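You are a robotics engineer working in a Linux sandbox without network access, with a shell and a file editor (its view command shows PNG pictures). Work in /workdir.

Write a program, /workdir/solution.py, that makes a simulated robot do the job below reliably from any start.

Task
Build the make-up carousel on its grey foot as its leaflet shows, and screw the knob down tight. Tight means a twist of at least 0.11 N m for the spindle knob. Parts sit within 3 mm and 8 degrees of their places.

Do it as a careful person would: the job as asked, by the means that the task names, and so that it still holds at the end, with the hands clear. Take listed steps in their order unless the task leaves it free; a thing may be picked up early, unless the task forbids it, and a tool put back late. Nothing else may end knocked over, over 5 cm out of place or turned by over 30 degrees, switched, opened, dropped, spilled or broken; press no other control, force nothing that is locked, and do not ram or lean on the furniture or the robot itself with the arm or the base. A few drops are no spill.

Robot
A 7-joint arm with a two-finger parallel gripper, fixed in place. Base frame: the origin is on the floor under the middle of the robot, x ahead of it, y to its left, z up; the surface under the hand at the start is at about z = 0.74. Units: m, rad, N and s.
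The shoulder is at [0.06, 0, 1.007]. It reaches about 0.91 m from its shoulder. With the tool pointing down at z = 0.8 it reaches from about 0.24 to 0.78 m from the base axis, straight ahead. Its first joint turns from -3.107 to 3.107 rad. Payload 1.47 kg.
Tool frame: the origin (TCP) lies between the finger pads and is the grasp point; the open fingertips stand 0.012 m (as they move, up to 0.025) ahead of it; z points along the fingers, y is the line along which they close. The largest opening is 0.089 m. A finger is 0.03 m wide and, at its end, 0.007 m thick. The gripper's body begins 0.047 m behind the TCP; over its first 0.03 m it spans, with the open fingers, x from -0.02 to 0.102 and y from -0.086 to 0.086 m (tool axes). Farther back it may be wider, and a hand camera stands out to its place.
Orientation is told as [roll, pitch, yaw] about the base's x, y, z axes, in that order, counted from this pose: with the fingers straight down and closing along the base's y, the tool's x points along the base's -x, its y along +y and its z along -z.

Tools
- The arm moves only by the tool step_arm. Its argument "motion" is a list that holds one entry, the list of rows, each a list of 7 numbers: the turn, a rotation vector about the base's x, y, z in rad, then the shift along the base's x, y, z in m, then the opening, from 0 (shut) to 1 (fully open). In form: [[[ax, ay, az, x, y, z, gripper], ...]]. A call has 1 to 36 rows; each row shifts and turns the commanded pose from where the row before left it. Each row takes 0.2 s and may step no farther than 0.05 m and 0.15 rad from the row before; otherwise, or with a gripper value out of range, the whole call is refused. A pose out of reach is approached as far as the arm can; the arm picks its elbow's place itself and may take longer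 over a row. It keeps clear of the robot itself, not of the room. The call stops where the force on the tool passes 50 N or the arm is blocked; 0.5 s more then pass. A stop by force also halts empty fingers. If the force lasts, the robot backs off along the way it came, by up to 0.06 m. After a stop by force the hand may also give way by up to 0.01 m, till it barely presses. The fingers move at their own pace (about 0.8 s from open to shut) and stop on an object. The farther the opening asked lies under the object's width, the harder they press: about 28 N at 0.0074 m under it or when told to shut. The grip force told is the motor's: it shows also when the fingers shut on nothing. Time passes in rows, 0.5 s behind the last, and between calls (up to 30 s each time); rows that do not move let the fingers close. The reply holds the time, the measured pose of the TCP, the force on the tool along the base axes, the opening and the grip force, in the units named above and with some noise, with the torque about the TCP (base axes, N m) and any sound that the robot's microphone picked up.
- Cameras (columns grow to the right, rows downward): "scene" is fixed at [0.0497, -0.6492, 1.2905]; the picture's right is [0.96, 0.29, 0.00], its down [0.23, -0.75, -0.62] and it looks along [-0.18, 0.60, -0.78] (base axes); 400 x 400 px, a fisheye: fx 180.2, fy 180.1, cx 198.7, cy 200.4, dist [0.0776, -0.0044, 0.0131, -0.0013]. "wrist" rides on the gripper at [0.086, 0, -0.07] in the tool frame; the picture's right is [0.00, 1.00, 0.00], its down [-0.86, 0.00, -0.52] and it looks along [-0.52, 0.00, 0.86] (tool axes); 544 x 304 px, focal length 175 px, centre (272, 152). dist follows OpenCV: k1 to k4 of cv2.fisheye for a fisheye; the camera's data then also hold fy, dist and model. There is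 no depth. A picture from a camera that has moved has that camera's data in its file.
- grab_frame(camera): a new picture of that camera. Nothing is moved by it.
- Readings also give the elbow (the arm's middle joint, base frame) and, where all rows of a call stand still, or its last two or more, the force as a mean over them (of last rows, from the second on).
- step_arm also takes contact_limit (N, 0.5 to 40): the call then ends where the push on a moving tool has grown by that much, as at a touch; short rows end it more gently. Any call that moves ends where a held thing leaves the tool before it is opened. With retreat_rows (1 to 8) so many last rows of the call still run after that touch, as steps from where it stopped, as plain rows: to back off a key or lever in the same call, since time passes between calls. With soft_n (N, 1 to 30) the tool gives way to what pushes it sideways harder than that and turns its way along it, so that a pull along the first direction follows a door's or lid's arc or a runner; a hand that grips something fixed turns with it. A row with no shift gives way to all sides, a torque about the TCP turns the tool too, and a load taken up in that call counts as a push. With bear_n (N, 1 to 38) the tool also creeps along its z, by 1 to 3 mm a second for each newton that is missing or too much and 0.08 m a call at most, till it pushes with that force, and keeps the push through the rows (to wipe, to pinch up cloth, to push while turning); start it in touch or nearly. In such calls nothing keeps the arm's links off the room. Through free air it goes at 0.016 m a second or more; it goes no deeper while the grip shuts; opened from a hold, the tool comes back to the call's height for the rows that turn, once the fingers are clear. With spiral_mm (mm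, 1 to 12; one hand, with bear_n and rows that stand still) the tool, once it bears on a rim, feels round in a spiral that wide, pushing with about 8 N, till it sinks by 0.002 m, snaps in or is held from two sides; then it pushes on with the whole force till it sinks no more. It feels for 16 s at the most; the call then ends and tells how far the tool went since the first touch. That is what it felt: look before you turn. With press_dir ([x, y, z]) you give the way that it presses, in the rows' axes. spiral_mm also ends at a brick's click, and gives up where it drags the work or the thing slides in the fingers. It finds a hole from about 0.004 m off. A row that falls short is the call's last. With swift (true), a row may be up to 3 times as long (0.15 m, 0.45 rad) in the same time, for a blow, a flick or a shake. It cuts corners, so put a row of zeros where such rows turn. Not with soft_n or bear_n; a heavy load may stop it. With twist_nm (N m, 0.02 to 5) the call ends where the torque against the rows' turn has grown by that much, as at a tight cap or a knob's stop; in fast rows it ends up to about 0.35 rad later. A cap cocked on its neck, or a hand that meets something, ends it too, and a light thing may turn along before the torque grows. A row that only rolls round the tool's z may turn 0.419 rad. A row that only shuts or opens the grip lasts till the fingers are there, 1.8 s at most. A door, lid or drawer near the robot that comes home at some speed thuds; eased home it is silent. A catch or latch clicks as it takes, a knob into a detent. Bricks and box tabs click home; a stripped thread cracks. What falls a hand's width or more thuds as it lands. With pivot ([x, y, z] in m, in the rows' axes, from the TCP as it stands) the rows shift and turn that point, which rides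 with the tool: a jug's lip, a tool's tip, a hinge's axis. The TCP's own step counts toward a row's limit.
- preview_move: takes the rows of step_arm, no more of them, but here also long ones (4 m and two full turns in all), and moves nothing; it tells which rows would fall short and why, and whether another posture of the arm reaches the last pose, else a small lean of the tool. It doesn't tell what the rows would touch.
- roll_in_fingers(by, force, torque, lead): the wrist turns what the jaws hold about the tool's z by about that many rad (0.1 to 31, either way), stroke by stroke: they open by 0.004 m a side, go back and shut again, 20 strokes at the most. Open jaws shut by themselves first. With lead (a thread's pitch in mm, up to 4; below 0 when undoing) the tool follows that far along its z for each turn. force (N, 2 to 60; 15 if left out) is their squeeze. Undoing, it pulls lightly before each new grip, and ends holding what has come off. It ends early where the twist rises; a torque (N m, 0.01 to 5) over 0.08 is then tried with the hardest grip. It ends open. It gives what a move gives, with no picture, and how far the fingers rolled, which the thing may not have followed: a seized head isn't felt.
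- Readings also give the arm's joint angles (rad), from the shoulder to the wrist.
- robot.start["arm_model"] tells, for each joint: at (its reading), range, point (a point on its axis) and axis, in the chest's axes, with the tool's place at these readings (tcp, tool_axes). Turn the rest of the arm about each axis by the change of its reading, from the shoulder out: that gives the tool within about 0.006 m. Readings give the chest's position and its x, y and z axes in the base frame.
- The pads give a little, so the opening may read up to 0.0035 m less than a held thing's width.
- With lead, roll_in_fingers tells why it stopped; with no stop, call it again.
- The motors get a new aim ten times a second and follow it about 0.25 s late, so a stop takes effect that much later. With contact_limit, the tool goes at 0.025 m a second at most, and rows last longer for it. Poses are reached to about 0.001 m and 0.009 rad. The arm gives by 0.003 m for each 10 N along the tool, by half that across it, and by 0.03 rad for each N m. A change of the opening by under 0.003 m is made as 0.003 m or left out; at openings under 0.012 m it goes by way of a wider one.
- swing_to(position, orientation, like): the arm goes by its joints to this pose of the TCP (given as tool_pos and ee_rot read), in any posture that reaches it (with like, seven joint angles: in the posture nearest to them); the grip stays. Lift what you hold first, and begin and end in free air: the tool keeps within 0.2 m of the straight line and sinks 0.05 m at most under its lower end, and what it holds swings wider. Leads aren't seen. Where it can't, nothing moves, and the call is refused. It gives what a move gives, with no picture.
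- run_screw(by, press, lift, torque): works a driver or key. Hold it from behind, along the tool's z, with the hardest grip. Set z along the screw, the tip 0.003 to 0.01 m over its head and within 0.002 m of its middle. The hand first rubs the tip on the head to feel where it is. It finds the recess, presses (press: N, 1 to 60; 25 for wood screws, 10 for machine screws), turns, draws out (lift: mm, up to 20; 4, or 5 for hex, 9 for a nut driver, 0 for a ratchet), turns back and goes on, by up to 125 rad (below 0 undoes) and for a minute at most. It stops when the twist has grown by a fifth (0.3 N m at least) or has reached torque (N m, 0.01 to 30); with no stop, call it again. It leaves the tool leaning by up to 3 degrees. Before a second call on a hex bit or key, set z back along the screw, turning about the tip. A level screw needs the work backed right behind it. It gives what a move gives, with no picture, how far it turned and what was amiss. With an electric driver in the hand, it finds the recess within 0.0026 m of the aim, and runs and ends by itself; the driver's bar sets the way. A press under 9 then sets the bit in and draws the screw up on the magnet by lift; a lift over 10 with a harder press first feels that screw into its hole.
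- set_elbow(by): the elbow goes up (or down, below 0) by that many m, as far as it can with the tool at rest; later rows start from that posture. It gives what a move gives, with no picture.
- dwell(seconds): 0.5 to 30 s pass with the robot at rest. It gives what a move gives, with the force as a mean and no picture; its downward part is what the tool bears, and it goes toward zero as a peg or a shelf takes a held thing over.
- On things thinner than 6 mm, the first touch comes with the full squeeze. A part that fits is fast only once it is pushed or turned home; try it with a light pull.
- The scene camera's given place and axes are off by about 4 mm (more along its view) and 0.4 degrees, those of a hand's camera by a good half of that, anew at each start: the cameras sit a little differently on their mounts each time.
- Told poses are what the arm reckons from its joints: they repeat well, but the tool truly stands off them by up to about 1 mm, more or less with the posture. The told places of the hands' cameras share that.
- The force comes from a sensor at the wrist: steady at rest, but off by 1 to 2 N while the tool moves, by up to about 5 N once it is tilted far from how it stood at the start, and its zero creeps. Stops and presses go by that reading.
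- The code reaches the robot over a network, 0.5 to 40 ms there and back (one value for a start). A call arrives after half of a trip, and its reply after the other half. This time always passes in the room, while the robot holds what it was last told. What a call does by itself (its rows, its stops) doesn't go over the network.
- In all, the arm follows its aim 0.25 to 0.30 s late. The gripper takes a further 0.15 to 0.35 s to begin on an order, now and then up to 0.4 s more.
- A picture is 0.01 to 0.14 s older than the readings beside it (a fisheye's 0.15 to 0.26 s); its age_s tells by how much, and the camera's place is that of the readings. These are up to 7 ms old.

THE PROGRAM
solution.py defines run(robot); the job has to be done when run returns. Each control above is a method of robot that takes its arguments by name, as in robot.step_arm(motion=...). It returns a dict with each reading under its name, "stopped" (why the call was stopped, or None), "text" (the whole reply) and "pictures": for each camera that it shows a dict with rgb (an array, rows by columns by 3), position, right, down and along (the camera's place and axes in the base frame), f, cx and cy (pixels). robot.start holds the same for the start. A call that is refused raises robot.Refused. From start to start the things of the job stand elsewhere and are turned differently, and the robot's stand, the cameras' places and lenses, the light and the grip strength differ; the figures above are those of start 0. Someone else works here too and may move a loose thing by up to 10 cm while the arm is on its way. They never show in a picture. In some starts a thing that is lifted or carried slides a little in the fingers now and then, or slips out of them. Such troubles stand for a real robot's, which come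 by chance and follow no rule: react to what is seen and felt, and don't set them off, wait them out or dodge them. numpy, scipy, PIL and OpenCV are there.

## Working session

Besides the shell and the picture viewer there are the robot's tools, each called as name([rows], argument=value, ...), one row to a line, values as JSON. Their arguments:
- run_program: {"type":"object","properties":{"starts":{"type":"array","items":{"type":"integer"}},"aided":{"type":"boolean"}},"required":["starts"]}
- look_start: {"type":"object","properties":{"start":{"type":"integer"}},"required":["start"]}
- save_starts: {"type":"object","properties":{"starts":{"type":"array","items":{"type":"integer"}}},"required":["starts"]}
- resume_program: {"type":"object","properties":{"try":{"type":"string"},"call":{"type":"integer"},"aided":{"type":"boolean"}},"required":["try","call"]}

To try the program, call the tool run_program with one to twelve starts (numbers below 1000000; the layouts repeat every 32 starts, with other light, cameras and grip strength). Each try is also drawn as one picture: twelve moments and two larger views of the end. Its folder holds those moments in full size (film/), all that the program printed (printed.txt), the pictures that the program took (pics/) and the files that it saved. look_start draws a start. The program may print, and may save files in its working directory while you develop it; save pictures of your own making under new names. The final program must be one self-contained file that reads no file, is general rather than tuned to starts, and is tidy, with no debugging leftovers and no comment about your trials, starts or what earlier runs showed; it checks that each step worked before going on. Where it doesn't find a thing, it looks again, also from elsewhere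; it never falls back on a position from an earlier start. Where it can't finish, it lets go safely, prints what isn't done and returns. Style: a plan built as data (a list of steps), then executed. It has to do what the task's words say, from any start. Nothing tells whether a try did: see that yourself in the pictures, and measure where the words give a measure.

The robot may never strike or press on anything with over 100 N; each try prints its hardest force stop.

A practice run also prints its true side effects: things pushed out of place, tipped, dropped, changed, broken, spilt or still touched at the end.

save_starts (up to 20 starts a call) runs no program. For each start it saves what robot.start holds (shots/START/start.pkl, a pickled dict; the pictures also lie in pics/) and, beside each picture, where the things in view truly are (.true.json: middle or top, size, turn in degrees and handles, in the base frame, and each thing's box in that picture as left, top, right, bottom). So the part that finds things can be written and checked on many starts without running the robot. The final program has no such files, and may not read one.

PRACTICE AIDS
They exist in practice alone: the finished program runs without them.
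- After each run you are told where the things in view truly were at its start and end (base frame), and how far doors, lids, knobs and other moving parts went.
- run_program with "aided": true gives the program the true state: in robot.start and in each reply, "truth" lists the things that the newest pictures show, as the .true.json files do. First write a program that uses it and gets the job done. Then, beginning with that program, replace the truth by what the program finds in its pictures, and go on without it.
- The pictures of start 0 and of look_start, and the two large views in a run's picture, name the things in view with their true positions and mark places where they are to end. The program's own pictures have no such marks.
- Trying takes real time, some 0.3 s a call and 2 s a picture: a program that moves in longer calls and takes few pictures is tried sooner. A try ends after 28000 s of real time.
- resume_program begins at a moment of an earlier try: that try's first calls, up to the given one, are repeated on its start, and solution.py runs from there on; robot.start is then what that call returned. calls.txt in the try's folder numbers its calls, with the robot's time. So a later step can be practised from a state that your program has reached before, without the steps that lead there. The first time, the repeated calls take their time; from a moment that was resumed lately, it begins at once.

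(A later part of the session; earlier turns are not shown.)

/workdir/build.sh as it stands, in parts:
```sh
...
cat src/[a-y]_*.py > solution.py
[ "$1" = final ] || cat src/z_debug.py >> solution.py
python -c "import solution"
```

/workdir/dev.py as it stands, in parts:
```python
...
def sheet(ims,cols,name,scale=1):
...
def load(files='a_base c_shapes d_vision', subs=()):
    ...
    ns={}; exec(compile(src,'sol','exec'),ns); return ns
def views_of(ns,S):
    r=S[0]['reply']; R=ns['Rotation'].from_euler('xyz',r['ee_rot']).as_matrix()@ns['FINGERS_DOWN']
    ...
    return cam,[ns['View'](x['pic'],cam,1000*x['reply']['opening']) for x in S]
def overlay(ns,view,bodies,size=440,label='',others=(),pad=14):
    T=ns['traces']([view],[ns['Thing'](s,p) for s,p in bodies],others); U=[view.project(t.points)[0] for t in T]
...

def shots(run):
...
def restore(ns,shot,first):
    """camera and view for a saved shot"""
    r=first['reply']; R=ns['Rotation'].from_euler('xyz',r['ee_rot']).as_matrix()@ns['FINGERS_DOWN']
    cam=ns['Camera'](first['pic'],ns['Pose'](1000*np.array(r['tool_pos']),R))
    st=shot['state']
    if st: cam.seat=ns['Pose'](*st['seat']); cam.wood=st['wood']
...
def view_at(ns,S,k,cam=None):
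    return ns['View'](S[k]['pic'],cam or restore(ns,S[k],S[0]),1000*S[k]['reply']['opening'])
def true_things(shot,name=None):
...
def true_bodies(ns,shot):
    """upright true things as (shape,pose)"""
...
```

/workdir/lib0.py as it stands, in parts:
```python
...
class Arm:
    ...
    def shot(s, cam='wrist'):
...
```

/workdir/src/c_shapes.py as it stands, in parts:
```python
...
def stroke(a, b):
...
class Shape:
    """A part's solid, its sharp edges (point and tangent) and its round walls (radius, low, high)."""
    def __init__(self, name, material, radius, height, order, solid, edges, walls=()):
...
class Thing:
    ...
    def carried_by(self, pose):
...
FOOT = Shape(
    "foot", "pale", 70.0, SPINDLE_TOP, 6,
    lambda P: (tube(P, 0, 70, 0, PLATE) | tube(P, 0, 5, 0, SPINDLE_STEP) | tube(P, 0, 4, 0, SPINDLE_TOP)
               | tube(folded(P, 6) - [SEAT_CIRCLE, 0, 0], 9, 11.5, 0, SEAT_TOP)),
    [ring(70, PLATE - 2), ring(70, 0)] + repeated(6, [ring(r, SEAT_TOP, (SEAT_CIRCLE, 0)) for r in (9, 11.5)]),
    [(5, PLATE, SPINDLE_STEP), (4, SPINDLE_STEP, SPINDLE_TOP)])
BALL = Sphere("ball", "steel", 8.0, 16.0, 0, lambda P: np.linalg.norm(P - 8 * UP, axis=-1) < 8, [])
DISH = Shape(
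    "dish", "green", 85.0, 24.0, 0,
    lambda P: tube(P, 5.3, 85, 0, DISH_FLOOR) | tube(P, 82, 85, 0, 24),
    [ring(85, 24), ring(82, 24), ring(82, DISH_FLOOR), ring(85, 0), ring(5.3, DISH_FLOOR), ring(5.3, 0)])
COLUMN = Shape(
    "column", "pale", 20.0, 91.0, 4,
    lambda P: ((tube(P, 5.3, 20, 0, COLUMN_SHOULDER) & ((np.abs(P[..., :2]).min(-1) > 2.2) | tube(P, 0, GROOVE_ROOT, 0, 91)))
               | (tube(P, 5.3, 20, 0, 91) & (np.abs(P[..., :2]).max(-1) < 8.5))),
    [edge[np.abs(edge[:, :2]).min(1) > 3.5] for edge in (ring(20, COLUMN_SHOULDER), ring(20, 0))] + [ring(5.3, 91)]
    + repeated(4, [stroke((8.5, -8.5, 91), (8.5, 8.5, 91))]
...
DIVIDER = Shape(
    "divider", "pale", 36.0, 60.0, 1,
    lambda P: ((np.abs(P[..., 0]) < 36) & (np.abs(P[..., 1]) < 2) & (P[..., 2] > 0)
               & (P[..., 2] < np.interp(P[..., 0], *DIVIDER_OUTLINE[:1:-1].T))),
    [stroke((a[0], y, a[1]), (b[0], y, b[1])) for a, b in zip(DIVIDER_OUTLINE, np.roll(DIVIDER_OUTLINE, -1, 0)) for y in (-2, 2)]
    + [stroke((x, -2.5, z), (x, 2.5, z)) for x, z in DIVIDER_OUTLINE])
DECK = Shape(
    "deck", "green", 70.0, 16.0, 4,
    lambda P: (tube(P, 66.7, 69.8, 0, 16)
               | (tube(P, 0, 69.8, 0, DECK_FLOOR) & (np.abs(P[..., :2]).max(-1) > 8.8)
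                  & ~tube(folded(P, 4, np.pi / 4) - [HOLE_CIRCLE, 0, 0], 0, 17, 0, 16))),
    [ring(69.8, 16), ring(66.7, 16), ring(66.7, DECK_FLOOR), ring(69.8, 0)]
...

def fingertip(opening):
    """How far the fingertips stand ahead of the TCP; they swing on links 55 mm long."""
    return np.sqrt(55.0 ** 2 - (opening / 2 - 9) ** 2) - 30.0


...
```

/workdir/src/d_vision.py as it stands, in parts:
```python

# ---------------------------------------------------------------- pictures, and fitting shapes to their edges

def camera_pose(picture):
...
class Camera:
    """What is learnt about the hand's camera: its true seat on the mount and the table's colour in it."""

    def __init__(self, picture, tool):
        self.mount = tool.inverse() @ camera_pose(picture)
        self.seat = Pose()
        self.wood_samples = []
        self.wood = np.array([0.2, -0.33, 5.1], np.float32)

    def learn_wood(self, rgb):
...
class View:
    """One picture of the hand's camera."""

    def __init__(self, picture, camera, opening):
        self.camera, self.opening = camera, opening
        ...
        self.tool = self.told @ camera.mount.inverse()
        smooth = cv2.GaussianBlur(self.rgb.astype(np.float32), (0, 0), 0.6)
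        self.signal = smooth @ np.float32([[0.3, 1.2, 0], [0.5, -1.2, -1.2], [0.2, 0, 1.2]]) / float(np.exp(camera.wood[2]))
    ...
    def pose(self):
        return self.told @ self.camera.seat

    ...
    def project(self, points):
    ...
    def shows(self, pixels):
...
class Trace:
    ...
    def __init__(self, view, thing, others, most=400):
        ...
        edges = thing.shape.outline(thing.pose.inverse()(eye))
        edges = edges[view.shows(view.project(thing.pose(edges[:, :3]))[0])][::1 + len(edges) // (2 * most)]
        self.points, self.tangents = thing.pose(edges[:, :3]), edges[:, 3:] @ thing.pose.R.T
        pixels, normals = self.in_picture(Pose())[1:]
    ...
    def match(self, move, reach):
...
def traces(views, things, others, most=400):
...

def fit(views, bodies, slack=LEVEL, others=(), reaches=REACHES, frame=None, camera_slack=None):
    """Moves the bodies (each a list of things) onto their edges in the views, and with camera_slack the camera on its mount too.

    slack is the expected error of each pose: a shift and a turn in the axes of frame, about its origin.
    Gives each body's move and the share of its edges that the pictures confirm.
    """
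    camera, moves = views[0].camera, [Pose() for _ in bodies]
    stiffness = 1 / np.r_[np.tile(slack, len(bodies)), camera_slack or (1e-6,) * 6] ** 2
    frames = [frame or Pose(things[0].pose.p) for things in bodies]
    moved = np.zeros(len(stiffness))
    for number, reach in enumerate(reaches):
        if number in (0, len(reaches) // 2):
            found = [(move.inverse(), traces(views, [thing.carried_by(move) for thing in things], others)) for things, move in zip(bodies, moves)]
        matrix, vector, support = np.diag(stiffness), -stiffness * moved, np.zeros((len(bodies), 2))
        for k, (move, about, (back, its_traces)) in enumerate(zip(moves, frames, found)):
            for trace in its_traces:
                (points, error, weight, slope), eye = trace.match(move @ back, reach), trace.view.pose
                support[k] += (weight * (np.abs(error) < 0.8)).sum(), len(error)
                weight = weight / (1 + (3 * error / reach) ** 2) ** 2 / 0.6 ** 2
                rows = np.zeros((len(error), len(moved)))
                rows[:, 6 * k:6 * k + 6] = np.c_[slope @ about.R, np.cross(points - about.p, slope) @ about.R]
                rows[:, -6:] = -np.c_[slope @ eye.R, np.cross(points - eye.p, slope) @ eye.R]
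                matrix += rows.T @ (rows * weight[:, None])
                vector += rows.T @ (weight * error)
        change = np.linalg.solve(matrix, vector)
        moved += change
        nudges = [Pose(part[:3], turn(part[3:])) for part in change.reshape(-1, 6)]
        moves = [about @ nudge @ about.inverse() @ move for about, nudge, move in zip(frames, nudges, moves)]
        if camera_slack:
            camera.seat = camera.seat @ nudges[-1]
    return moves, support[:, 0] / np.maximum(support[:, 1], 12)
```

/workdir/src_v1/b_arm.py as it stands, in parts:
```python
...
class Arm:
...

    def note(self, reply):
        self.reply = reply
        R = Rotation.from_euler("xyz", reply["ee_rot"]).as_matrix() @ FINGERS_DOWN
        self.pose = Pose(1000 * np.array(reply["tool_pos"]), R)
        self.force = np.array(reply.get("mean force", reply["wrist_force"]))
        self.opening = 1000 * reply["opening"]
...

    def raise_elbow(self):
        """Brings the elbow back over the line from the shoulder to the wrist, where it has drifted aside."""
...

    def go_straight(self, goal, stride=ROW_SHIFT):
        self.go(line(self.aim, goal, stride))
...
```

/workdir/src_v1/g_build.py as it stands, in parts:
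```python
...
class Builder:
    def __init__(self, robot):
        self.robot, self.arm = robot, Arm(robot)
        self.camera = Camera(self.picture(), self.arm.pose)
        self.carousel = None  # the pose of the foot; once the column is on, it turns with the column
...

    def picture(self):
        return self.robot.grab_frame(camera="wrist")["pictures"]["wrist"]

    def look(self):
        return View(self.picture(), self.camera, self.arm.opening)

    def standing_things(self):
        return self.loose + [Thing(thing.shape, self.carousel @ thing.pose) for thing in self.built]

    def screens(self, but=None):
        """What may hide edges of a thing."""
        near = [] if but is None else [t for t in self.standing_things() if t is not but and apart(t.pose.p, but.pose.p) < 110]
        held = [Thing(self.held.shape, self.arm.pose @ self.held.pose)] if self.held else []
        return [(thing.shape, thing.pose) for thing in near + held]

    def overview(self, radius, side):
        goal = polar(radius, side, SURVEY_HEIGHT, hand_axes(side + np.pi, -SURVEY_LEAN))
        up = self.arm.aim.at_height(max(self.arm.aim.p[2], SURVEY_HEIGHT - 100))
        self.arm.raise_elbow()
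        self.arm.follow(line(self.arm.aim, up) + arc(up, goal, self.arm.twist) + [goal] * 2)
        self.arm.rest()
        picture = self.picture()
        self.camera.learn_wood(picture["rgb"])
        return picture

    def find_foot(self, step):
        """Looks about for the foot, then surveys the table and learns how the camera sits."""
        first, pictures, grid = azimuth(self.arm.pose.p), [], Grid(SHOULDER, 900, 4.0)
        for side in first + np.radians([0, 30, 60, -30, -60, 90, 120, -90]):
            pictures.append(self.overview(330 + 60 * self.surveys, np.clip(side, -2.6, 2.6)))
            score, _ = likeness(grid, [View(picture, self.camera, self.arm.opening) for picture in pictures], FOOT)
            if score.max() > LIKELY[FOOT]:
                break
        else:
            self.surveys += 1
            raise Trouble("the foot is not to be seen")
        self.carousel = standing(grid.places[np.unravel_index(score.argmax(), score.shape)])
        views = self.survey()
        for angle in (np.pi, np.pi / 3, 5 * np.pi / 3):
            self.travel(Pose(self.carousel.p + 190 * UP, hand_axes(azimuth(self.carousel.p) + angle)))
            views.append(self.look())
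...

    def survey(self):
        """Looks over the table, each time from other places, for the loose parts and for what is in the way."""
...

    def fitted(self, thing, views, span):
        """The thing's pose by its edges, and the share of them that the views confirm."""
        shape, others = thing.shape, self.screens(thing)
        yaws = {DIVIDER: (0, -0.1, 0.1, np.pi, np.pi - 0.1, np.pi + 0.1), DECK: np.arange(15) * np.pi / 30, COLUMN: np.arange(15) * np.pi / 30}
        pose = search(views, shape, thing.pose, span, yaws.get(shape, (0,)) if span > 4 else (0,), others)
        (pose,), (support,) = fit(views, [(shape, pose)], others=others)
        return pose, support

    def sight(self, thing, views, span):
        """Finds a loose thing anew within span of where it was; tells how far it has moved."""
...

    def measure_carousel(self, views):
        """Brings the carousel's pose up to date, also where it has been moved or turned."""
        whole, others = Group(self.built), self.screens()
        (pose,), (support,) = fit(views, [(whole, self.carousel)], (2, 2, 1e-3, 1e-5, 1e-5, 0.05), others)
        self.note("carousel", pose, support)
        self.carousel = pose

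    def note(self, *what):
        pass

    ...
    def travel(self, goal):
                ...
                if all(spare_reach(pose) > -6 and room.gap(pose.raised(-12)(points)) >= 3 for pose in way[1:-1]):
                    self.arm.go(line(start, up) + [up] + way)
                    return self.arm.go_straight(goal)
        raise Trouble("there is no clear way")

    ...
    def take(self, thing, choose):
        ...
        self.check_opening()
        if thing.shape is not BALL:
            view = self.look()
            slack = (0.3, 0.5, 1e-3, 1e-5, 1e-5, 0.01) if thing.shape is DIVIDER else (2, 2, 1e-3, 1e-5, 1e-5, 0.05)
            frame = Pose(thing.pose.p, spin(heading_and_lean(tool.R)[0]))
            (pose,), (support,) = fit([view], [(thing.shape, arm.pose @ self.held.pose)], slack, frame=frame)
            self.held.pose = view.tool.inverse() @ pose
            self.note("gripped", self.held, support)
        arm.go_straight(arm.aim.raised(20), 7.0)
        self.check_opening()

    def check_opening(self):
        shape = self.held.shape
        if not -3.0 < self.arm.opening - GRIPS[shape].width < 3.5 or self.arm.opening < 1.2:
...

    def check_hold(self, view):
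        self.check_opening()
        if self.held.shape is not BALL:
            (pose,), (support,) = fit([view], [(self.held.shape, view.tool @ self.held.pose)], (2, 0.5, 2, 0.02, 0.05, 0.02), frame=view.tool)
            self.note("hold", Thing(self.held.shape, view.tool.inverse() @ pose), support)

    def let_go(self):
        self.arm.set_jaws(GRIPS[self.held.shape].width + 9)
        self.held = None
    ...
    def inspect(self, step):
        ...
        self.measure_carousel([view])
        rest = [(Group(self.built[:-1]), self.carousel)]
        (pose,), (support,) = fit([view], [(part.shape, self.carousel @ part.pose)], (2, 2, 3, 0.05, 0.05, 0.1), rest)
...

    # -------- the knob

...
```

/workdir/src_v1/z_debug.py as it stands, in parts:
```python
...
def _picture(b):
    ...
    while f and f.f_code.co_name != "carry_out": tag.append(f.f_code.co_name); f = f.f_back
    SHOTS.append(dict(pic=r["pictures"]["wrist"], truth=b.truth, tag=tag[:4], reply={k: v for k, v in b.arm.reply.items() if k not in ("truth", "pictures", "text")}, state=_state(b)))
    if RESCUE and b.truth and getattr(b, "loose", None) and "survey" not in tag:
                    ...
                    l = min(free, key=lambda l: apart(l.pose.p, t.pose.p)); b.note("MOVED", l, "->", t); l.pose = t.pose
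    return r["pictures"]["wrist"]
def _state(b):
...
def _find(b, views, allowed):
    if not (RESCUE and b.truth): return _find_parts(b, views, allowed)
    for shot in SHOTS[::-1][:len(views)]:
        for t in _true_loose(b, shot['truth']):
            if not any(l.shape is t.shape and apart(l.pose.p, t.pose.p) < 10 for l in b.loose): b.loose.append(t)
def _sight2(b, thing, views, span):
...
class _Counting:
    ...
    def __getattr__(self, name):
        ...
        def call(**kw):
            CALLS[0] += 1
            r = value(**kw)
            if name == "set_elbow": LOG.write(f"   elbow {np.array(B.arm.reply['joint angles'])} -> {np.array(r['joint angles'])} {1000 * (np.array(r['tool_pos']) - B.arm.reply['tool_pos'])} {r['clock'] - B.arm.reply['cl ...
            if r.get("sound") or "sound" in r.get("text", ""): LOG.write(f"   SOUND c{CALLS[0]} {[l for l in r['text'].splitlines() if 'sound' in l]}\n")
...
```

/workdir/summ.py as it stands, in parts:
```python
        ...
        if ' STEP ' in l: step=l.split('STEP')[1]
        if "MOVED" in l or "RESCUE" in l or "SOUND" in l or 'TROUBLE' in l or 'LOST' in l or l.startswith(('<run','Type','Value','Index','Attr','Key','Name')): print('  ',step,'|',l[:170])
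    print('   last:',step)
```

```bash
cd /workdir && cat > t8.py <<'E'
from dev import *
np.set_printoptions(suppress=True,precision=2,linewidth=200)
ns=load('a_base c_shapes d_vision e_scene'); globals().update({k:v for k,v in ns.items() if not k.startswith('__')})
for run in ['021_start1']:
    S=shots(run)['shots']
    for x in S[:34]:
        r=x['reply']; R=Rotation.from_euler('xyz',r['ee_rot']).as_matrix()@FINGERS_DOWN
        m=Pose(1000*np.array(r['tool_pos']),R).inverse()@camera_pose(x['pic']); print(m.p,1000*m.R[:,2],r['opening'],np.array(r['joint angles']),x['tag'][1:3])
E
python3 t8.py
```

```text
[ 86.24   0.27 -70.13] [-518.01   -0.52  855.37] 0.089 [-0.99 -0.08 -0.02  1.9  -0.    1.32  2.13] ['_new', 'run']
[ 85.16   0.06 -70.18] [-517.35   -0.2   855.78] 0.089 [-0.38 -0.96 -0.42  2.54 -0.5   1.15  0.43] ['find_foot']
[ 85.15  -0.6  -70.3 ] [-516.58    0.4   856.24] 0.089 [ 0.58 -0.85 -0.02  2.56 -0.02  1.03  0.02] ['survey', 'find_foot']
[ 84.88  -0.19 -70.19] [-517.24   -0.74  855.84] 0.089 [ 0.26 -0.86 -0.16  2.56 -0.19  1.05  0.16] ['survey', 'find_foot']
[ 84.97  -0.15 -70.59] [-516.51   -0.26  856.28] 0.089 [-0.06 -0.9  -0.3   2.55 -0.35  1.09  0.3 ] ['survey', 'find_foot']
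[ 85.03   0.51 -70.45] [-516.47    0.33  856.31] 0.089 [-0.37 -0.96 -0.43  2.53 -0.51  1.16  0.45] ['survey', 'find_foot']
[ 85.06   0.45 -69.95] [-517.33   -0.39  855.79] 0.089 [-0.4  -1.21 -0.62  2.49 -0.87  1.46  0.76] ['survey', 'find_foot']
[ 85.19   0.5  -70.21] [-516.5    -1.23  856.29] 0.089 [ 0.47 -0.7  -1.42  1.78 -0.91  1.16  0.56] ['survey', 'find_foot']
[ 85.05   0.38 -70.22] [-516.5     0.07  856.29] 0.089 [ 0.75 -0.27 -1.66  1.82 -0.38  0.92  0.26] ['survey', 'find_foot']
[ 84.83   0.01 -70.26] [-516.31   -0.54  856.4 ] 0.089 [ 1.08 -0.2  -1.72  1.84 -0.29  0.89  0.2 ] ['survey', 'find_foot']
[ 84.97  -0.07 -70.26] [-516.77    0.18  856.12] 0.089 [ 1.39 -0.24 -1.69  1.83 -0.33  0.9   0.21] ['survey', 'find_foot']
[ 84.85  -0.12 -70.58] [-515.89   -0.46  856.66] 0.089 [ 1.74 -0.17 -1.77  1.84 -0.23  0.88  0.15] ['survey', 'find_foot']
[ 85.24  -0.43 -70.26] [-517.29    0.76  855.81] 0.089 [ 2.04 -0.2  -1.74  1.83 -0.28  0.89  0.19] ['survey', 'find_foot']
[ 85.21   0.04 -69.93] [-517.38   -0.82  855.76] 0.089 [ 2.22  0.11 -2.55  2.25  0.07  0.98 -0.05] ['find_foot']
[ 85.77   0.64 -70.37] [-516.67   -0.32  856.18] 0.089 [ 2.17  0.12 -2.5   2.26  0.08  0.98  2.03] ['find_foot']
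[ 86.01  -0.35 -70.13] [-516.6    -0.24  856.23] 0.089 [ 2.21  0.11 -2.53  2.25  0.07  0.99 -2.15] ['find_foot']
[ 84.99   0.27 -69.8 ] [-516.19   -1.12  856.47] 0.0304 [ 1.59 -0.36 -2.61  1.84 -0.21  1.    0.11] ['take', 'fetch']
[ 85.03   0.27 -70.1 ] [-516.25    0.12  856.44] 0.0304 [ 1.59 -0.53 -2.63  1.93 -0.36  0.77  0.21] ['take', 'fetch']
[ 85.52   0.75 -69.9 ] [-517.32   -0.66  855.79] 0.016 [ 2.02  0.08 -2.24  2.13  0.07  1.06  1.65] ['insert', 'put_in']
[ 85.82   0.87 -69.96] [-517.2    -1.01  855.87] 0.016 [ 2.44 -0.26 -2.64  2.3  -0.22  0.62  1.86] ['insert', 'put_in']
[ 85.59   0.95 -70.1 ] [-517.95   -1.03  855.41] 0.0253 [ 2.34 -0.21 -2.53  2.29 -0.2   0.68  1.85] ['inspect', 'put_in']
[ 84.76  -0.24 -70.43] [-516.25   -0.58  856.44] 0.0301 [ 2.08  0.06 -2.64  2.31  0.04  0.88 -0.06] ['take', 'fetch']
[ 84.99   0.1  -70.05] [-516.88    0.26  856.06] 0.0301 [ 2.03 -0.19 -2.6   2.4  -0.18  0.58  0.09] ['take', 'fetch']
[ 84.92   0.23 -70.24] [-516.16   -1.23  856.49] 0.016 [ 2.52  0.22 -2.75  2.29  0.1   1.07  0.56] ['insert', 'put_in']
[ 84.83   0.44 -70.25] [-516.89   -0.9   856.05] 0.016 [ 2.34 -0.12 -2.56  2.48 -0.12  0.56  0.72] ['insert', 'put_in']
[ 85.04   0.09 -69.44] [-516.99    0.94  855.99] 0.0253 [ 2.3  -0.05 -2.51  2.46 -0.04  0.65  0.66] ['inspect', 'put_in']
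[ 85.1    0.18 -69.9 ] [-517.34   -0.04  855.78] 0.0301 [ 2.3   0.42 -2.73  2.63  0.21  0.91 -0.07] ['take', 'fetch']
[ 85.09  -0.02 -70.2 ] [-517.16   -0.72  855.89] 0.0301 [ 2.13  0.14 -2.52  2.75  0.16  0.51 -0.01] ['take', 'fetch']
[ 85.44  -0.5  -70.24] [-516.29    0.17  856.41] 0.016 [ 2.21  0.29 -2.58  2.33  0.18  1.08 -0.42] ['insert', 'put_in']
[ 84.84  -0.09 -69.94] [-515.54   -0.16  856.87] 0.016 [ 2.12 -0.08 -2.45  2.53 -0.11  0.55 -0.19] ['insert', 'put_in']
[ 85.08  -0.17 -70.  ] [-516.17   -0.71  856.49] 0.0253 [ 2.08  0.01 -2.41  2.53  0.02  0.62 -0.27] ['inspect', 'put_in']
[ 85.35   0.9  -70.07] [-517.36   -1.68  855.76] 0.0301 [ 2.24  0.66 -2.67  2.77  0.33  1.    1.13] ['take', 'fetch']
[ 85.58   0.82 -69.86] [-518.09   -1.74  855.32] 0.0301 [ 2.19  0.34 -2.53  2.91  0.38  0.54  1.13] ['take', 'fetch']
[ 85.37  -0.97 -70.12] [-516.11   -0.23  856.52] 0.016 [ 2.19  0.17 -2.62  2.23  0.1   1.05 -1.22] ['insert', 'put_in']
```

```bash
cd /workdir && python3 - <<'E'
s=open('src/a_base.py').read()
s+='''

def tool_pose(reply):
    return Pose(1000 * np.array(reply["tool_pos"]), Rotation.from_euler("xyz", reply["ee_rot"]).as_matrix() @ FINGERS_DOWN)
'''
open('src/a_base.py','w').write(s)
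s=open('src/d_vision.py').read()
old=s[s.index("    def __init__(self, picture, tool):"):s.index("        self.wood_samples = []")]
s=s.replace(old,'''    def __init__(self, reply):
        self.mount = tool_pose(reply).inverse() @ camera_pose(reply["pictures"]["wrist"])
        self.seat = Pose()
''')
old=s[s.index("    def __init__(self, picture, camera, opening):"):s.index("        smooth = cv2.GaussianBlur(self.rgb.astype(np.float32), (0, 0), 0.6)")]
s=s.replace(old,'''    def __init__(self, reply, camera):
        picture = reply["pictures"]["wrist"]
        self.camera, self.opening, self.rgb = camera, 1000 * reply["opening"], np.asarray(picture["rgb"])
        self.focal, self.centre = picture["f"], np.array([picture["cx"], picture["cy"]]) - 0.5
        self.tool = Pose(tool_pose(reply).p, camera_pose(picture).R @ camera.mount.R.T)
''')
s=s.replace("return self.told @ self.camera.seat","return self.tool @ self.camera.mount @ self.camera.seat")
s=s.replace('''        edges = edges[view.shows(view.project(thing.pose(edges[:, :3]))[0])][::1 + len(edges) // (2 * most)]
''','''        if thing.shape is not FINGERS:
            edges = edges[view.shows(view.project(thing.pose(edges[:, :3]))[0])][::1 + len(edges) // (2 * most)]
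''')
old=s[s.index("def fit("):]
new='''def fit(views, bodies, slack=LEVEL, others=(), reaches=REACHES, frame=None, camera_slack=None):
    """Moves the bodies (each a list of things) onto their edges in the views.

    slack is the expected error of each pose: a shift and a turn in the axes of frame, about its origin.
    With camera_slack the camera moves on its mount too, and the wide open fingers count as well.
    Gives each body's move and the share of its edges that the pictures confirm.
    """
    camera, moves = views[0].camera, [Pose() for _ in bodies]
    stiffness = 1 / np.r_[np.tile(slack, len(bodies)), camera_slack or (1e-6,) * 6] ** 2
    frames = [frame or Pose(things[0].pose.p) for things in bodies]
    fingers = [Trace(view, Thing(FINGERS, view.tool @ Pose(-20 * UP)), ()) for view in views if camera_slack]
    moved = np.zeros(len(stiffness))
    for number, reach in enumerate(reaches):
        if number in (0, len(reaches) // 2):
            found = [(k, move.inverse(), trace) for k, move in enumerate(moves)
                     for trace in traces(views, [thing.carried_by(move) for thing in bodies[k]], others)]
        matrix, vector, support = np.diag(stiffness), -stiffness * moved, np.zeros((len(bodies), 2))
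        for k, back, trace in found + [(None, None, trace) for trace in fingers]:
            (points, error, weight, slope), eye = trace.match(Pose() if k is None else moves[k] @ back, reach), trace.view.pose
            rows = np.zeros((len(error), len(moved)))
            rows[:, -6:] = -np.c_[slope @ eye.R, np.cross(points - eye.p, slope) @ eye.R]
            if k is not None:
                rows[:, 6 * k:6 * k + 6] = np.c_[slope @ frames[k].R, np.cross(points - frames[k].p, slope) @ frames[k].R]
                support[k] += (weight * (np.abs(error) < 0.8)).sum(), len(error)
            weight = weight / (1 + (3 * error / reach) ** 2) ** 2 / (0.2 if k is None else 0.6) ** 2
            matrix += rows.T @ (rows * weight[:, None])
            vector += rows.T @ (weight * error)
        change = np.linalg.solve(matrix, vector)
        moved += change
        nudges = [Pose(part[:3], turn(part[3:])) for part in change.reshape(-1, 6)]
        moves = [about @ nudge @ about.inverse() @ move for about, nudge, move in zip(frames, nudges, moves)]
        if camera_slack:
            camera.seat = camera.seat @ nudges[-1]
    return moves, support[:, 0] / np.maximum(support[:, 1], 12)
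'''
s=s.replace(old,new)
open('src/d_vision.py','w').write(s)
s=open('src/c_shapes.py').read()
s=s.replace('''

def fingertip(''','''
FINGERS = Shape(
    "fingers", "black", 60.0, 32.0, 0, lambda P: (np.abs(P[..., 0]) < 13.6) & (np.abs(np.abs(P[..., 1]) - 48) < 3.6), [])


def fingertip(''',1)
open('src/c_shapes.py','w').write(s)
d=open('dev.py').read()
a=d.index("def views_of"); b=d.index("def overlay")
d=d[:a]+'''def as_reply(x): return dict(x['reply'],pictures=dict(wrist=x['pic']))
def views_of(ns,S):
    cam=ns['Camera'](as_reply(S[0]))
    for x in S[:8]: cam.learn_wood(x['pic']['rgb'])
    return cam,[ns['View'](as_reply(x),cam) for x in S]
'''+d[b:]
a=d.index("    r=first['reply']"); b=d.index("    st=shot['state']")
d=d[:a]+"    cam=ns['Camera'](as_reply(first))\n"+d[b:]
d=d.replace("ns['View'](S[k]['pic'],cam or restore(ns,S[k],S[0]),1000*S[k]['reply']['opening'])","ns['View'](as_reply(S[k]),cam or restore(ns,S[k],S[0]))")
open('dev.py','w').write(d)
E
cat > t11.py <<'E'
# learn the fingers' outline from the start pictures
from dev import *
np.set_printoptions(suppress=True,precision=2,linewidth=200)
ns=load('a_base c_shapes d_vision e_scene'); globals().update({k:v for k,v in ns.items() if not k.startswith('__')})
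R=[pickle.load(open(f,'rb')) for f in sorted(glob.glob('shots/*/start.pkl'))]
def seg(a,b,n):
    a,b=np.array(a,float),np.array(b,float); return np.c_[np.linspace(a,b,n),np.tile(unit(b-a),(n,1))]
def edges(q):
    o=44.4; E=[seg((13.5,46.5,q[0]),(13.5,50.3,q[0]),6),seg((9,o,q[1]),(-10,o,q[2]),10),seg((q[3],o,28),(q[4],o,12),10),seg((13.5,q[5],29),(13.5,q[6],17),8)]
    E=np.vstack(E); return np.vstack([E,E*[1,-1,1,1,-1,1]])
q=np.array([31.,30.3,30.3,-14,-14,51.4,51.6])
V=[]
for r in R:
    cam=Camera(r); cam.mount.p=np.array([85.6,0,-70.15]); cam.learn_wood(r['pictures']['wrist']['rgb']); V.append(View(r,cam))
for it in range(8):
    FINGERS.edges=edges(q); A=[];b=[];ok=[]
    for v in V:
        fit([v],[],camera_slack=(3,3,3,1e-6,1e-6,1e-6),reaches=(6,5,4,3,2,1.5,1.2) if it==0 else (2,1.5,1.2))
    seats=np.array([v.camera.seat.p for v in V]); mean=seats.mean(0)
    for v in V:
        v.camera.seat.p=v.camera.seat.p-mean
        P=v.tool@Pose(-20*UP); t=Trace(v,Thing(FINGERS,P),()); t.points=P(FINGERS.edges[:,:3]); t.tangents=FINGERS.edges[:,3:]@P.R.T
        t.agreement=lambda px,n: np.ones(px.shape[:-1])
        pts,err,w,slope=t.match(Pose(),2.0)
        J=np.array([((P(edges(q+np.eye(7)[i])[:,:3])-pts)*slope).sum(1) for i in range(7)]).T
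        w=w/(1+err**2)**2; A.append(J*np.sqrt(w)[:,None]); b.append(err*np.sqrt(w)); ok.append(np.median(abs(err)))
    q=q+np.linalg.lstsq(np.vstack(A),np.concatenate(b),rcond=None)[0]
    print(it,q,'mean',mean,'std',seats.std(0),'med err',np.median(ok).round(2),np.max(ok).round(2))
ims=[overlay(ns,v,[(FINGERS,v.tool@Pose(-20*UP))],size=640)[220:420] for v in V[:10]]; sheet(ims,2,'v/a.png')
E
python3 t11.py
```

```text
0 [ 31.91  30.4   30.38 -13.85 -13.95  52.22  52.24] mean [-0.25  1.2   0.53] std [1.14 1.51 2.42] med err 0.65 1.25
1 [ 32.36  30.46  30.43 -13.75 -13.84  52.62  52.57] mean [-0.24  0.38  0.07] std [1.18 1.54 2.54] med err 0.51 1.2
2 [ 32.52  30.52  30.49 -13.75 -13.8   52.87  52.83] mean [-0.27  0.14 -0.04] std [1.21 1.56 2.61] med err 0.48 0.84
3 [ 32.57  30.58  30.54 -13.78 -13.79  53.    52.98] mean [-0.29  0.05 -0.07] std [1.23 1.57 2.67] med err 0.45 0.74
4 [ 32.59  30.62  30.58 -13.8  -13.78  53.08  53.07] mean [-0.3   0.02 -0.06] std [1.23 1.58 2.68] med err 0.44 0.66
5 [ 32.6   30.66  30.61 -13.81 -13.78  53.12  53.12] mean [-0.3   0.   -0.05] std [1.24 1.59 2.69] med err 0.44 0.76
6 [ 32.6   30.69  30.63 -13.82 -13.78  53.13  53.15] mean [-0.3  -0.01 -0.03] std [1.24 1.59 2.7 ] med err 0.44 0.78
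7 [ 32.6   30.71  30.65 -13.83 -13.78  53.14  53.17] mean [-0.3  -0.01 -0.02] std [1.24 1.59 2.7 ] med err 0.42 0.76
```

View /workdir/v/a.png

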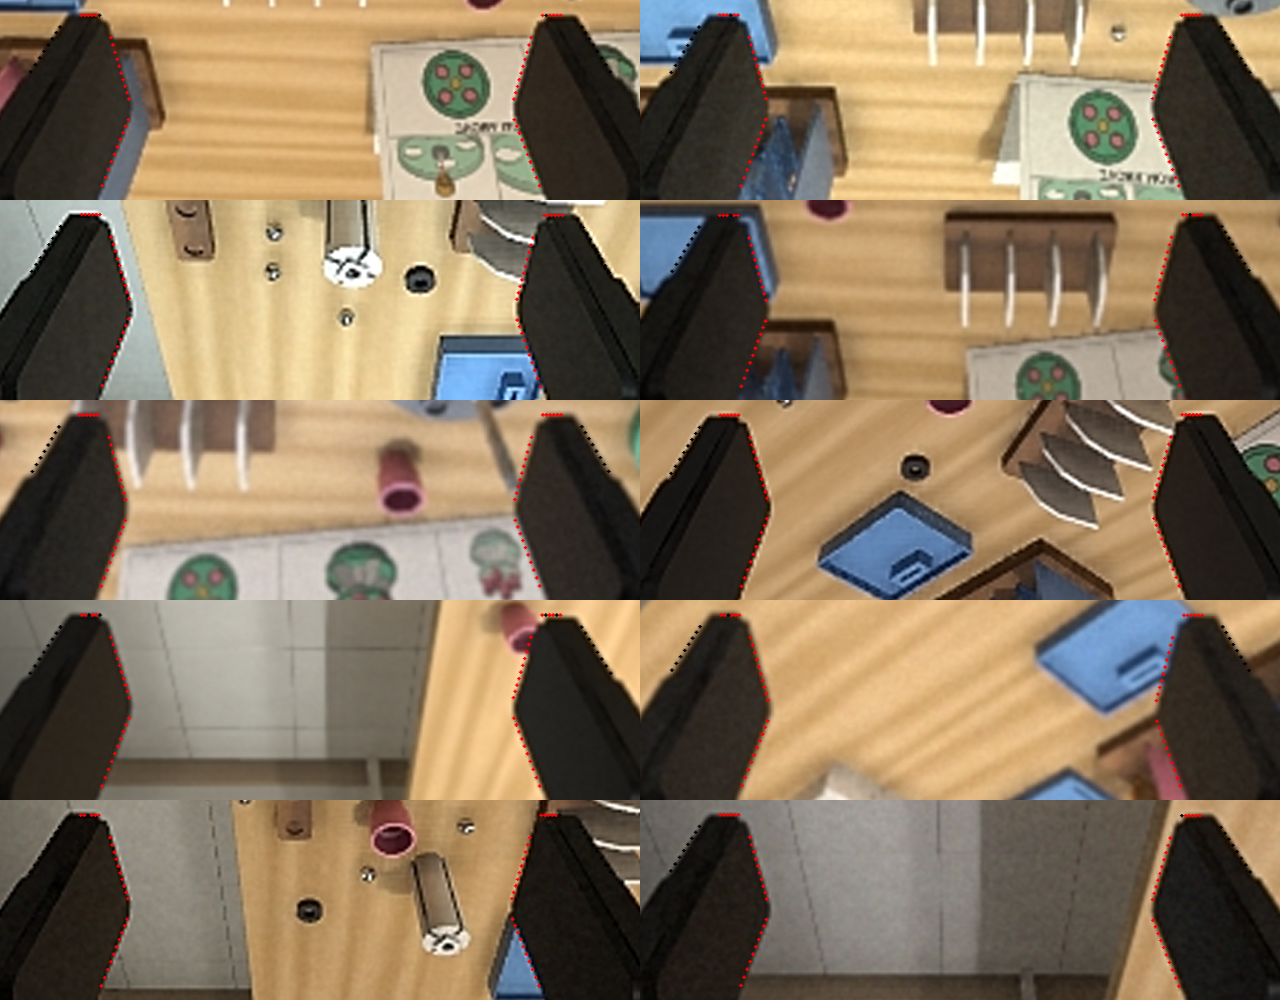

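```bash
cd /workdir && python3 - <<'E'
s=open('src/c_shapes.py').read()
s=s.replace('''lambda P: (np.abs(P[..., 0]) < 13.6) & (np.abs(np.abs(P[..., 1]) - 48) < 3.6), [])''','''lambda P: (np.abs(P[..., 0] - 0.6) < 14.4) & (np.abs(np.abs(P[..., 1]) - 48.2) < 3.8) & (P[..., 2] < 30.9), [])''')
open('src/c_shapes.py','w').write(s)
s=open('t11.py').read()
s=s.replace("seg((13.5,46.5,q[0]),(13.5,50.3,q[0]),6)","seg((15,47,q[0]),(15,50.5,q[0]),6)").replace("seg((13.5,q[5],29),(13.5,q[6],17),8)","seg((15,q[5],28),(15,q[6],16),10)")
s=s.replace("        t.agreement=lambda px,n: np.ones(px.shape[:-1])\n","        t.sides=np.array([[i<36 for i in range(72)],[i>=36 for i in range(72)]])^np.tile(np.repeat([False,True,True,False],[6,10,10,10]),2)\n        if it==7 and v is V[0]: print(t.sides[0].astype(int),Trace(v,Thing(FINGERS,P),()).sides.astype(int))\n        t.agreement=lambda px,n: np.ones(px.shape[:-1])\n")
s=s.replace("ok.append(np.median(abs(err)))","ok.append(np.median(abs(err))); ERR.append(err)").replace("A=[];b=[];ok=[]","A=[];b=[];ok=[];ERR=[]")
s=s.replace("ims=[overlay","print(np.median(ERR,0).reshape(2,-1)); print(np.std(ERR,0).reshape(2,-1))\nims=[overlay")
open('t11.py','w').write(s)
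E
python3 t11.py
```

```text
0 [ 31.    30.41  30.4  -13.91 -13.94  51.75  51.82] mean [-0.32  0.31  0.33] std [1.22 1.56 2.56] med err 0.52 0.75
1 [ 30.98  30.48  30.45 -13.86 -13.87  51.89  51.92] mean [-0.29  0.16  0.14] std [1.24 1.57 2.6 ] med err 0.46 0.8
2 [ 30.97  30.54  30.5  -13.84 -13.83  51.97  51.98] mean [-0.3   0.11  0.07] std [1.25 1.58 2.62] med err 0.44 0.81
3 [ 30.97  30.59  30.54 -13.82 -13.79  52.    52.01] mean [-0.3   0.07  0.04] std [1.25 1.58 2.63] med err 0.44 1.01
4 [ 30.97  30.63  30.57 -13.82 -13.77  52.02  52.03] mean [-0.3   0.05  0.02] std [1.25 1.58 2.63] med err 0.44 1.02
5 [ 30.97  30.66  30.6  -13.81 -13.76  52.03  52.04] mean [-0.3   0.03  0.02] std [1.25 1.59 2.63] med err 0.44 0.97
6 [ 30.97  30.69  30.62 -13.81 -13.76  52.04  52.05] mean [-0.3   0.02  0.02] std [1.25 1.59 2.63] med err 0.44 0.93
[1 1 1 1 1 1 0 0 0 0 0 0 0 0 0 0 0 0 0 0 0 0 0 0 0 0 1 1 1 1 1 1 1 1 1 1 0 0 0 0 0 0 1 1 1 1 1 1 1 1 1 1 1 1 1 1 1 1 1 1 1 1 0 0 0 0 0 0 0 0 0 0] [[0 0 0 0 0 0 1 1 1 1 1 1 1 1 1 1 1 1 1 1 1 1 1 1 1 1 0 0 0 0 0 0 0 0 0 0 1 1 1 1 1 1 0 0 0 0 0 0 0 0 0 0 0 0 0 0 0 0 0 0 0 0 1 1 1 1 1 1 1 1 1 1]
 [1 1 1 1 1 1 0 0 0 0 0 0 0 0 0 0 0 0 0 0 0 0 0 0 0 0 1 1 1 1 1 1 1 1 1 1 0 0 0 0 0 0 1 1 1 1 1 1 1 1 1 1 1 1 1 1 1 1 1 1 1 1 0 0 0 0 0 0 0 0 0 0]]
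7 [ 30.97  30.7   30.64 -13.81 -13.76  52.04  52.06] mean [-0.3   0.02  0.02] std [1.25 1.59 2.64] med err 0.43 0.67
[[ 0.07  0.02  0.02 -0.04 -0.04 -0.05 -0.45 -0.49 -0.49 -0.49 -0.48 -0.46 -0.48 -0.48 -0.48 -0.45 -0.45 -0.38 -0.43 -0.4  -0.41 -0.42 -0.42 -0.41 -0.43 -0.41 -0.47 -0.49 -0.48 -0.49 -0.47 -0.52
  -0.44 -0.54 -0.55 -0.58]
 [ 0.04  0.05  0.05  0.05  0.04  0.02 -0.46 -0.46 -0.49 -0.43 -0.46 -0.44 -0.44 -0.46 -0.45 -0.43 -0.49 -0.53 -0.58 -0.59 -0.62 -0.62 -0.69 -0.65 -0.69 -0.71 -0.38 -0.35 -0.39 -0.33 -0.39 -0.37
  -0.33 -0.39 -0.39 -0.39]]
[[0.37 0.37 0.35 0.45 0.41 0.4  0.5  0.39 0.31 0.44 0.44 0.44 0.36 0.35 0.35 0.29 0.24 0.33 0.24 0.36 0.29 0.2  0.28 0.39 0.28 0.32 0.24 0.31 0.23 0.26 0.21 0.22 0.26 0.23 0.26 0.19]
 [0.29 0.27 0.27 0.27 0.28 0.27 0.2  0.2  0.24 0.21 0.2  0.21 0.19 0.2  0.18 0.21 0.35 0.3  0.36 0.28 0.31 0.37 0.31 0.41 0.37 0.35 0.16 0.12 0.17 0.18 0.22 0.22 0.16 0.13 0.17 0.17]]
```

```bash
cd /workdir && python3 - <<'E'
s=open('src/c_shapes.py').read()
old=s[s.index("FINGERS = Shape("):s.index("def fingertip(")]
new='''FINGERS = Shape(  # wide open, counted from 20 mm behind the TCP
    "fingers", "black", 60.0, 32.0, 0,
    lambda P: (np.abs(P[..., 0] - 0.6) < 14.4) & (np.abs(np.abs(P[..., 1]) - 48.2) < 3.8) & (P[..., 2] < 30.9),
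    [stroke(np.multiply(a, (1, side, 1)), np.multiply(b, (1, side, 1))) for side in (-1, 1) for a, b in (
        ((15, 45.5, 31), (15, 52, 31)), ((11, 44.4, 30.7), (-12, 44.4, 30.7)), ((-13.8, 44.4, 30), (-13.8, 44.4, 10)), ((15, 52, 30), (15, 52, 14)))])


'''
s=s.replace("\n"+old,new)
open('src/c_shapes.py','w').write(s)
E
cat > t10.py <<'E'
# calibration as in the run, with the fingers
from dev import *
import sys,time
np.set_printoptions(suppress=True,precision=2,linewidth=200)
ns=load('a_base c_shapes d_vision e_scene'); globals().update({k:v for k,v in ns.items() if not k.startswith('__')})
SEATS={}
for run in sys.argv[1:]:
    S=shots(run)['shots']; cam=restore(ns,S[20],S[0]); seat0=cam.seat; cam.seat=Pose()
    n=max(k for k in range(20) if S[k]['reply']['opening']>0.088)+1
    V=[view_at(ns,S,k,cam) for k in range(1,n)]
    B={s.name:Thing(s,p) for k in range(1,n) for s,p in true_bodies(ns,S[k]) if s in (FOOT,DISH,DECK)}; B=list(B.values())
    t0=time.time()
    fit(V,[],camera_slack=(3,3,3,1e-6,1e-6,1e-6),reaches=(7,6,5,4,3,2,1.5)); s1=cam.seat
    moves,sup=fit(V,[[b] for b in B],(1,1,1,1e-5,1e-5,.02),camera_slack=(2.5,2.5,2.5,.005,.005,.005),reaches=(3,3,2.5,2.5,2,2,1.5,1.5,1.2,1.2))
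    print(run,'run',seat0.p,'fingers',s1.p,'joint',cam.seat.p,turn_vector(cam.seat.R)*1000,round(time.time()-t0))
    print('   ',[(b.shape.name,((m@b.pose).p-b.pose.p).round(1).tolist(),round(float(q),2)) for b,m,q in zip(B,moves,sup)])
    SEATS[run]=(cam.seat.p,cam.seat.R)
pickle.dump(SEATS,open('data/seats.pkl','wb'))
E
python3 t10.py 021_start1 021_start4 020_start6 020_start5 019_start0 021_start2 021_start3
```

```text
021_start1 run [-1.16  1.23 -2.79] fingers [-1.5  -0.46  0.02] joint [-0.92 -0.32 -0.04] [ 1.46 -4.21  1.  ] 2
    [('foot', [1.4, -1.2, -1.1], 0.56), ('dish', [0.7, -1.0, -0.9], 0.52), ('deck', [1.4, -1.4, -0.6], 0.6)]
021_start4 run [-1.06  0.25  0.35] fingers [-1.47 -0.56  3.65] joint [-1.53 -0.63  3.67] [-0.77  0.38 -0.29] 1
    [('foot', [-0.1, -0.6, -0.6], 0.43), ('dish', [0.4, -0.6, -1.1], 0.43), ('deck', [0.1, -0.8, -0.4], 0.55)]
020_start6 run [-0.74  1.46 -7.15] fingers [ 0.09 -2.31 -1.5 ] joint [-0.32 -1.94 -1.64] [ 3.44  2.45 -2.14] 2
    [('foot', [-0.3, 0.2, -0.0], 0.58), ('dish', [0.2, 0.5, 0.1], 0.55), ('deck', [-0.3, 0.2, 0.4], 0.7)]
020_start5 run [-0.71  0.54 -0.57] fingers [-0.5  -1.99  2.64] joint [-0.59 -2.2   2.67] [-1.63 -1.44 -5.43] 1
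    [('foot', [-0.3, -0.9, -1.0], 0.51), ('dish', [0.4, -0.2, -0.6], 0.49), ('deck', [0.2, -0.1, -0.8], 0.6)]
019_start0 run [ 0.23  1.87 -1.79] fingers [0.44 1.3  2.42] joint [0.35 0.97 2.54] [-2.97 -0.27 -3.05] 1
    [('foot', [0.5, -0.4, -0.0], 0.57), ('dish', [0.7, 0.4, -0.4], 0.57), ('deck', [0.6, 0.2, 0.2], 0.64)]
021_start2 run [ 1.3  -0.03  2.36] fingers [1.56 0.69 2.77] joint [1.32 0.71 2.75] [0.33 2.13 0.92] 2
    [('foot', [0.1, 0.4, -0.1], 0.61), ('dish', [-0.5, 0.7, -0.1], 0.6), ('deck', [0.6, 0.7, 0.0], 0.73)]
021_start3 run [ 0.61  2.32 -0.77] fingers [ 0.47  2.63 -0.59] joint [ 0.07  2.53 -0.54] [-0.92  3.44  1.19] 2
    [('foot', [-0.6, 0.8, 0.2], 0.6), ('dish', [0.2, 0.5, 0.1], 0.6), ('deck', [-0.4, 0.4, 0.5], 0.7)]
```

```bash
cd /workdir
python3 - <<'E'
s=open('src/b_arm.py').read()
s=s.replace('''        R = Rotation.from_euler("xyz", reply["ee_rot"]).as_matrix() @ FINGERS_DOWN
        self.pose = Pose(1000 * np.array(reply["tool_pos"]), R)
''','''        self.pose = tool_pose(reply)
''')
old=s[s.index("    def raise_elbow(self):"):s.index("    def go_straight(")]
new='''    def swing(self, goal):
        """Goes by the joints to the goal, with the elbow up; tells whether the robot agreed to."""
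        like = [azimuth(wrist_place(goal)), 0.0, 0.0, 1.9, 0.0, 1.2, np.pi - twist(goal)]
        angles = Rotation.from_matrix(goal.R @ FINGERS_DOWN).as_euler("xyz")
        try:
            self.note(self.robot.swing_to(position=(goal.p / 1000).tolist(), orientation=angles.tolist(), like=list(map(float, like))))
        except self.robot.Refused:
            return False
        self.aim = self.pose
        return not self.reply["stopped"]

    def straighten(self):
        """Brings the elbow back up where it has drifted aside; for free air only."""
        if abs(self.reply["joint angles"][2]) > 0.45:
            self.swing(self.aim)

    def go(self, poses):
        """A move through free air; what the arm then reads corrects the aim a little."""
        if not self.follow(poses + poses[-1:] * 2):
            raise Trouble(self.reply["stopped"] or "a pose was out of reach")
        self.aim = self.aim.between(self.pose, 0.4)

'''
s=s.replace(old,new)
open('src/b_arm.py','w').write(s)

s=open('src/g_build.py').read()
def sub(a,b,new):
    global s
    i=s.index(a); j=s.index(b,i); s=s[:i]+new+s[j:]
s=s.replace("Camera(self.picture(), self.arm.pose)","Camera(self.picture())")
sub("    def picture(self):","    def survey(self):",'''    def picture(self):
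        return self.robot.grab_frame(camera="wrist")

    def look(self):
        return View(self.picture(), self.camera)

    def placed(self):
        return [thing.carried_by(self.carousel) for thing in self.built]

    def standing_things(self):
        return self.loose + self.placed()

    def in_hand(self):
        return [self.held.carried_by(self.arm.pose)] if self.held else []

    def neighbours(self, thing):
        """What may hide edges of a thing or show beside them."""
        return [other for other in self.standing_things() if other is not thing and apart(other.pose.p, thing.pose.p) < 130]

    def overview(self, radius, side):
        arm = self.arm
        if arm.aim.p[2] < SURVEY_HEIGHT - 20:
            arm.follow(line(arm.aim, arm.aim.at_height(SURVEY_HEIGHT)))
        arm.swing(polar(radius, side, SURVEY_HEIGHT, hand_axes(side + np.pi, -SURVEY_LEAN)))
        arm.rest()
        picture = self.picture()
        self.camera.learn_wood(picture["pictures"]["wrist"]["rgb"])
        return picture

    def find_foot(self, step):
        """Looks about for the foot, then surveys the table and learns how the camera sits."""
        first, pictures, grid = azimuth(self.arm.pose.p), [], Grid(SHOULDER, 900, 4.0)
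        for side in first + np.radians([0, 30, 60, -30, -60, 90, 120, -90]):
            pictures.append(self.overview(330 + 60 * self.surveys, np.clip(side, -2.6, 2.6)))
            score, _ = likeness(grid, [View(picture, self.camera) for picture in pictures], FOOT)
            if score.max() > LIKELY[FOOT]:
                break
        else:
            self.surveys += 1
            raise Trouble("the foot is not to be seen")
        self.carousel = standing(grid.places[np.unravel_index(score.argmax(), score.shape)])
        views = self.survey()
        fit(views, [], reaches=(7, 6, 5, 4, 3, 2, 1.5), camera_slack=(3, 3, 3, 1e-6, 1e-6, 1e-6))
        for angle in (np.pi, np.pi / 3, 5 * np.pi / 3):
            self.travel(Pose(self.carousel.p + 190 * UP, hand_axes(azimuth(self.carousel.p) + angle)))
            views.append(self.look())
        self.carousel = search(views[-3:], self.placed(), 10, np.arange(12)[:, None] * np.pi / 36 * UP) @ self.carousel
        large = [[Thing(thing.shape, self.fitted(thing, views[:-3], 6)[0])] for thing in self.loose if thing.shape in (DISH, DECK)]
        (move, *_), support = fit(views, [self.placed()] + large, (3, 3, 0.5, 1e-5, 1e-5, 0.05), reaches=(3, 3, 2.5, 2.5, *REACHES[2:]),
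                                  camera_slack=(2.5, 2.5, 2.5, 0.005, 0.005, 0.005))
        self.carousel = move @ self.carousel
        self.note("carousel", self.carousel, support[0])
        if support[0] < 0.25:
            raise Trouble("the foot does not show clearly")

''')
s=s.replace("View(picture, self.camera, self.arm.opening)","View(picture, self.camera)")
sub("    def fitted(self","    def sight(self",'''    def fitted(self, thing, views, span):
        """The thing's pose by its edges, and the share of them that the views confirm."""
        others = self.neighbours(thing)
        yaws = {DIVIDER: (0, -0.1, 0.1, np.pi, np.pi - 0.1, np.pi + 0.1), DECK: np.arange(15) * np.pi / 30, COLUMN: np.arange(15) * np.pi / 30}
        thing = thing.carried_by(search(views, [thing], span, [yaw * UP for yaw in (yaws.get(thing.shape, (0,)) if span > 5 else (0,))], others))
        (move,), (support,) = fit(views, [[thing]], others=others, reaches=REACHES[2:])
        return move @ thing.pose, support

''')
sub("    def measure_carousel(","    def note(",'''    def measure_carousel(self, views):
        """Brings the carousel's pose up to date, also where it has been moved or turned."""
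        turns = [yaw * UP for yaw in (0, -0.06, 0.06, -0.12, 0.12)]
        self.carousel = search(views, self.placed(), 3, turns, self.in_hand()) @ self.carousel
        (move,), (support,) = fit(views, [self.placed()], (2, 2, 1e-3, 1e-5, 1e-5, 0.05), self.in_hand(), REACHES[2:])
        self.carousel = move @ self.carousel
        self.note("carousel", self.carousel, support)

''')
s=s.replace('''                    self.arm.go(line(start, up) + [up] + way)
                    return self.arm.go_straight(goal)
''','''                    self.arm.go_straight(up)
                    self.arm.straighten()
                    self.arm.go(way)
                    self.arm.straighten()
                    return self.arm.go_straight(goal)
''')
sub("        if thing.shape is not BALL:\n            view = self.look()","        arm.go_straight(arm.aim.raised(20), 7.0)",'''        view = self.look()
        if thing.shape is not BALL:
            slack = (0.3, 0.5, 1e-3, 1e-5, 1e-5, 0.01) if thing.shape is DIVIDER else (2, 2, 1e-3, 1e-5, 1e-5, 0.05)
            frame = Pose(thing.pose.p, spin(heading_and_lean(tool.R)[0]))
            (gripped,), others = self.in_hand(), self.neighbours(thing)
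            if thing.shape is not DIVIDER:
                gripped = gripped.carried_by(search([view], [gripped], 3, others=others))
            (move,), (support,) = fit([view], [[gripped]], slack, others, REACHES[2:], frame)
            self.held.pose = view.tool.inverse() @ move @ gripped.pose
            self.note("gripped", self.held, support)
''')
sub("    def check_hold(self","    def let_go(",'''    def check_hold(self, view):
        self.check_opening()
        if self.held.shape is not BALL:
            held = self.held.carried_by(view.tool)
            (move,), (support,) = fit([view], [[held]], (2, 0.5, 2, 0.02, 0.05, 0.02), self.placed(), frame=view.tool)
            self.note("hold", held.carried_by(view.tool.inverse() @ move), support)

''')
sub("        rest = [(Group","    # -------- the knob",'''        *rest, part = self.placed()
        (move,), (support,) = fit([view], [[part]], (2, 2, 3, 0.05, 0.05, 0.1), rest)
        self.note("seated", part.carried_by(part.pose.inverse() @ move), support)

''')
open('src/g_build.py','w').write(s)
d=open('src/z_debug.py').read()
d=d.replace('''    return r["pictures"]["wrist"]''','''    return r''').replace("reply={k: v for k, v in b.arm.reply.items() if","reply={k: v for k, v in {**b.arm.reply, **r}.items() if")
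d=d.replace('''if name == "set_elbow": LOG.write(f"   elbow''','''if name == "swing_to": LOG.write(f"   elbow''')
d=d.replace('''            r = value(**kw)
''','''            try: r = value(**kw)
            except self.robot.Refused as e: LOG.write(f"   REFUSED {name} {kw if name != 'step_arm' else ''} {str(e)[:200]}\\n"); raise
''')
d=d.replace('''    for shot in SHOTS[::-1][:len(views)]:
        for t in _true_loose(b, shot['truth']):
            if not any(''','''    for shot in SHOTS[::-1][:len(views)]:
        for t in _true_loose(b, shot['truth']):
            if sum(l.shape is t.shape for l in b.loose + b.built) < KIT[t.shape] and not any(''')
open('src/z_debug.py','w').write(d)
E
sed -i 's/if "MOVED" in l or/if "REFUSED" in l or "MOVED" in l or/' summ.py; ./build.sh
```

```text
(no output)
```

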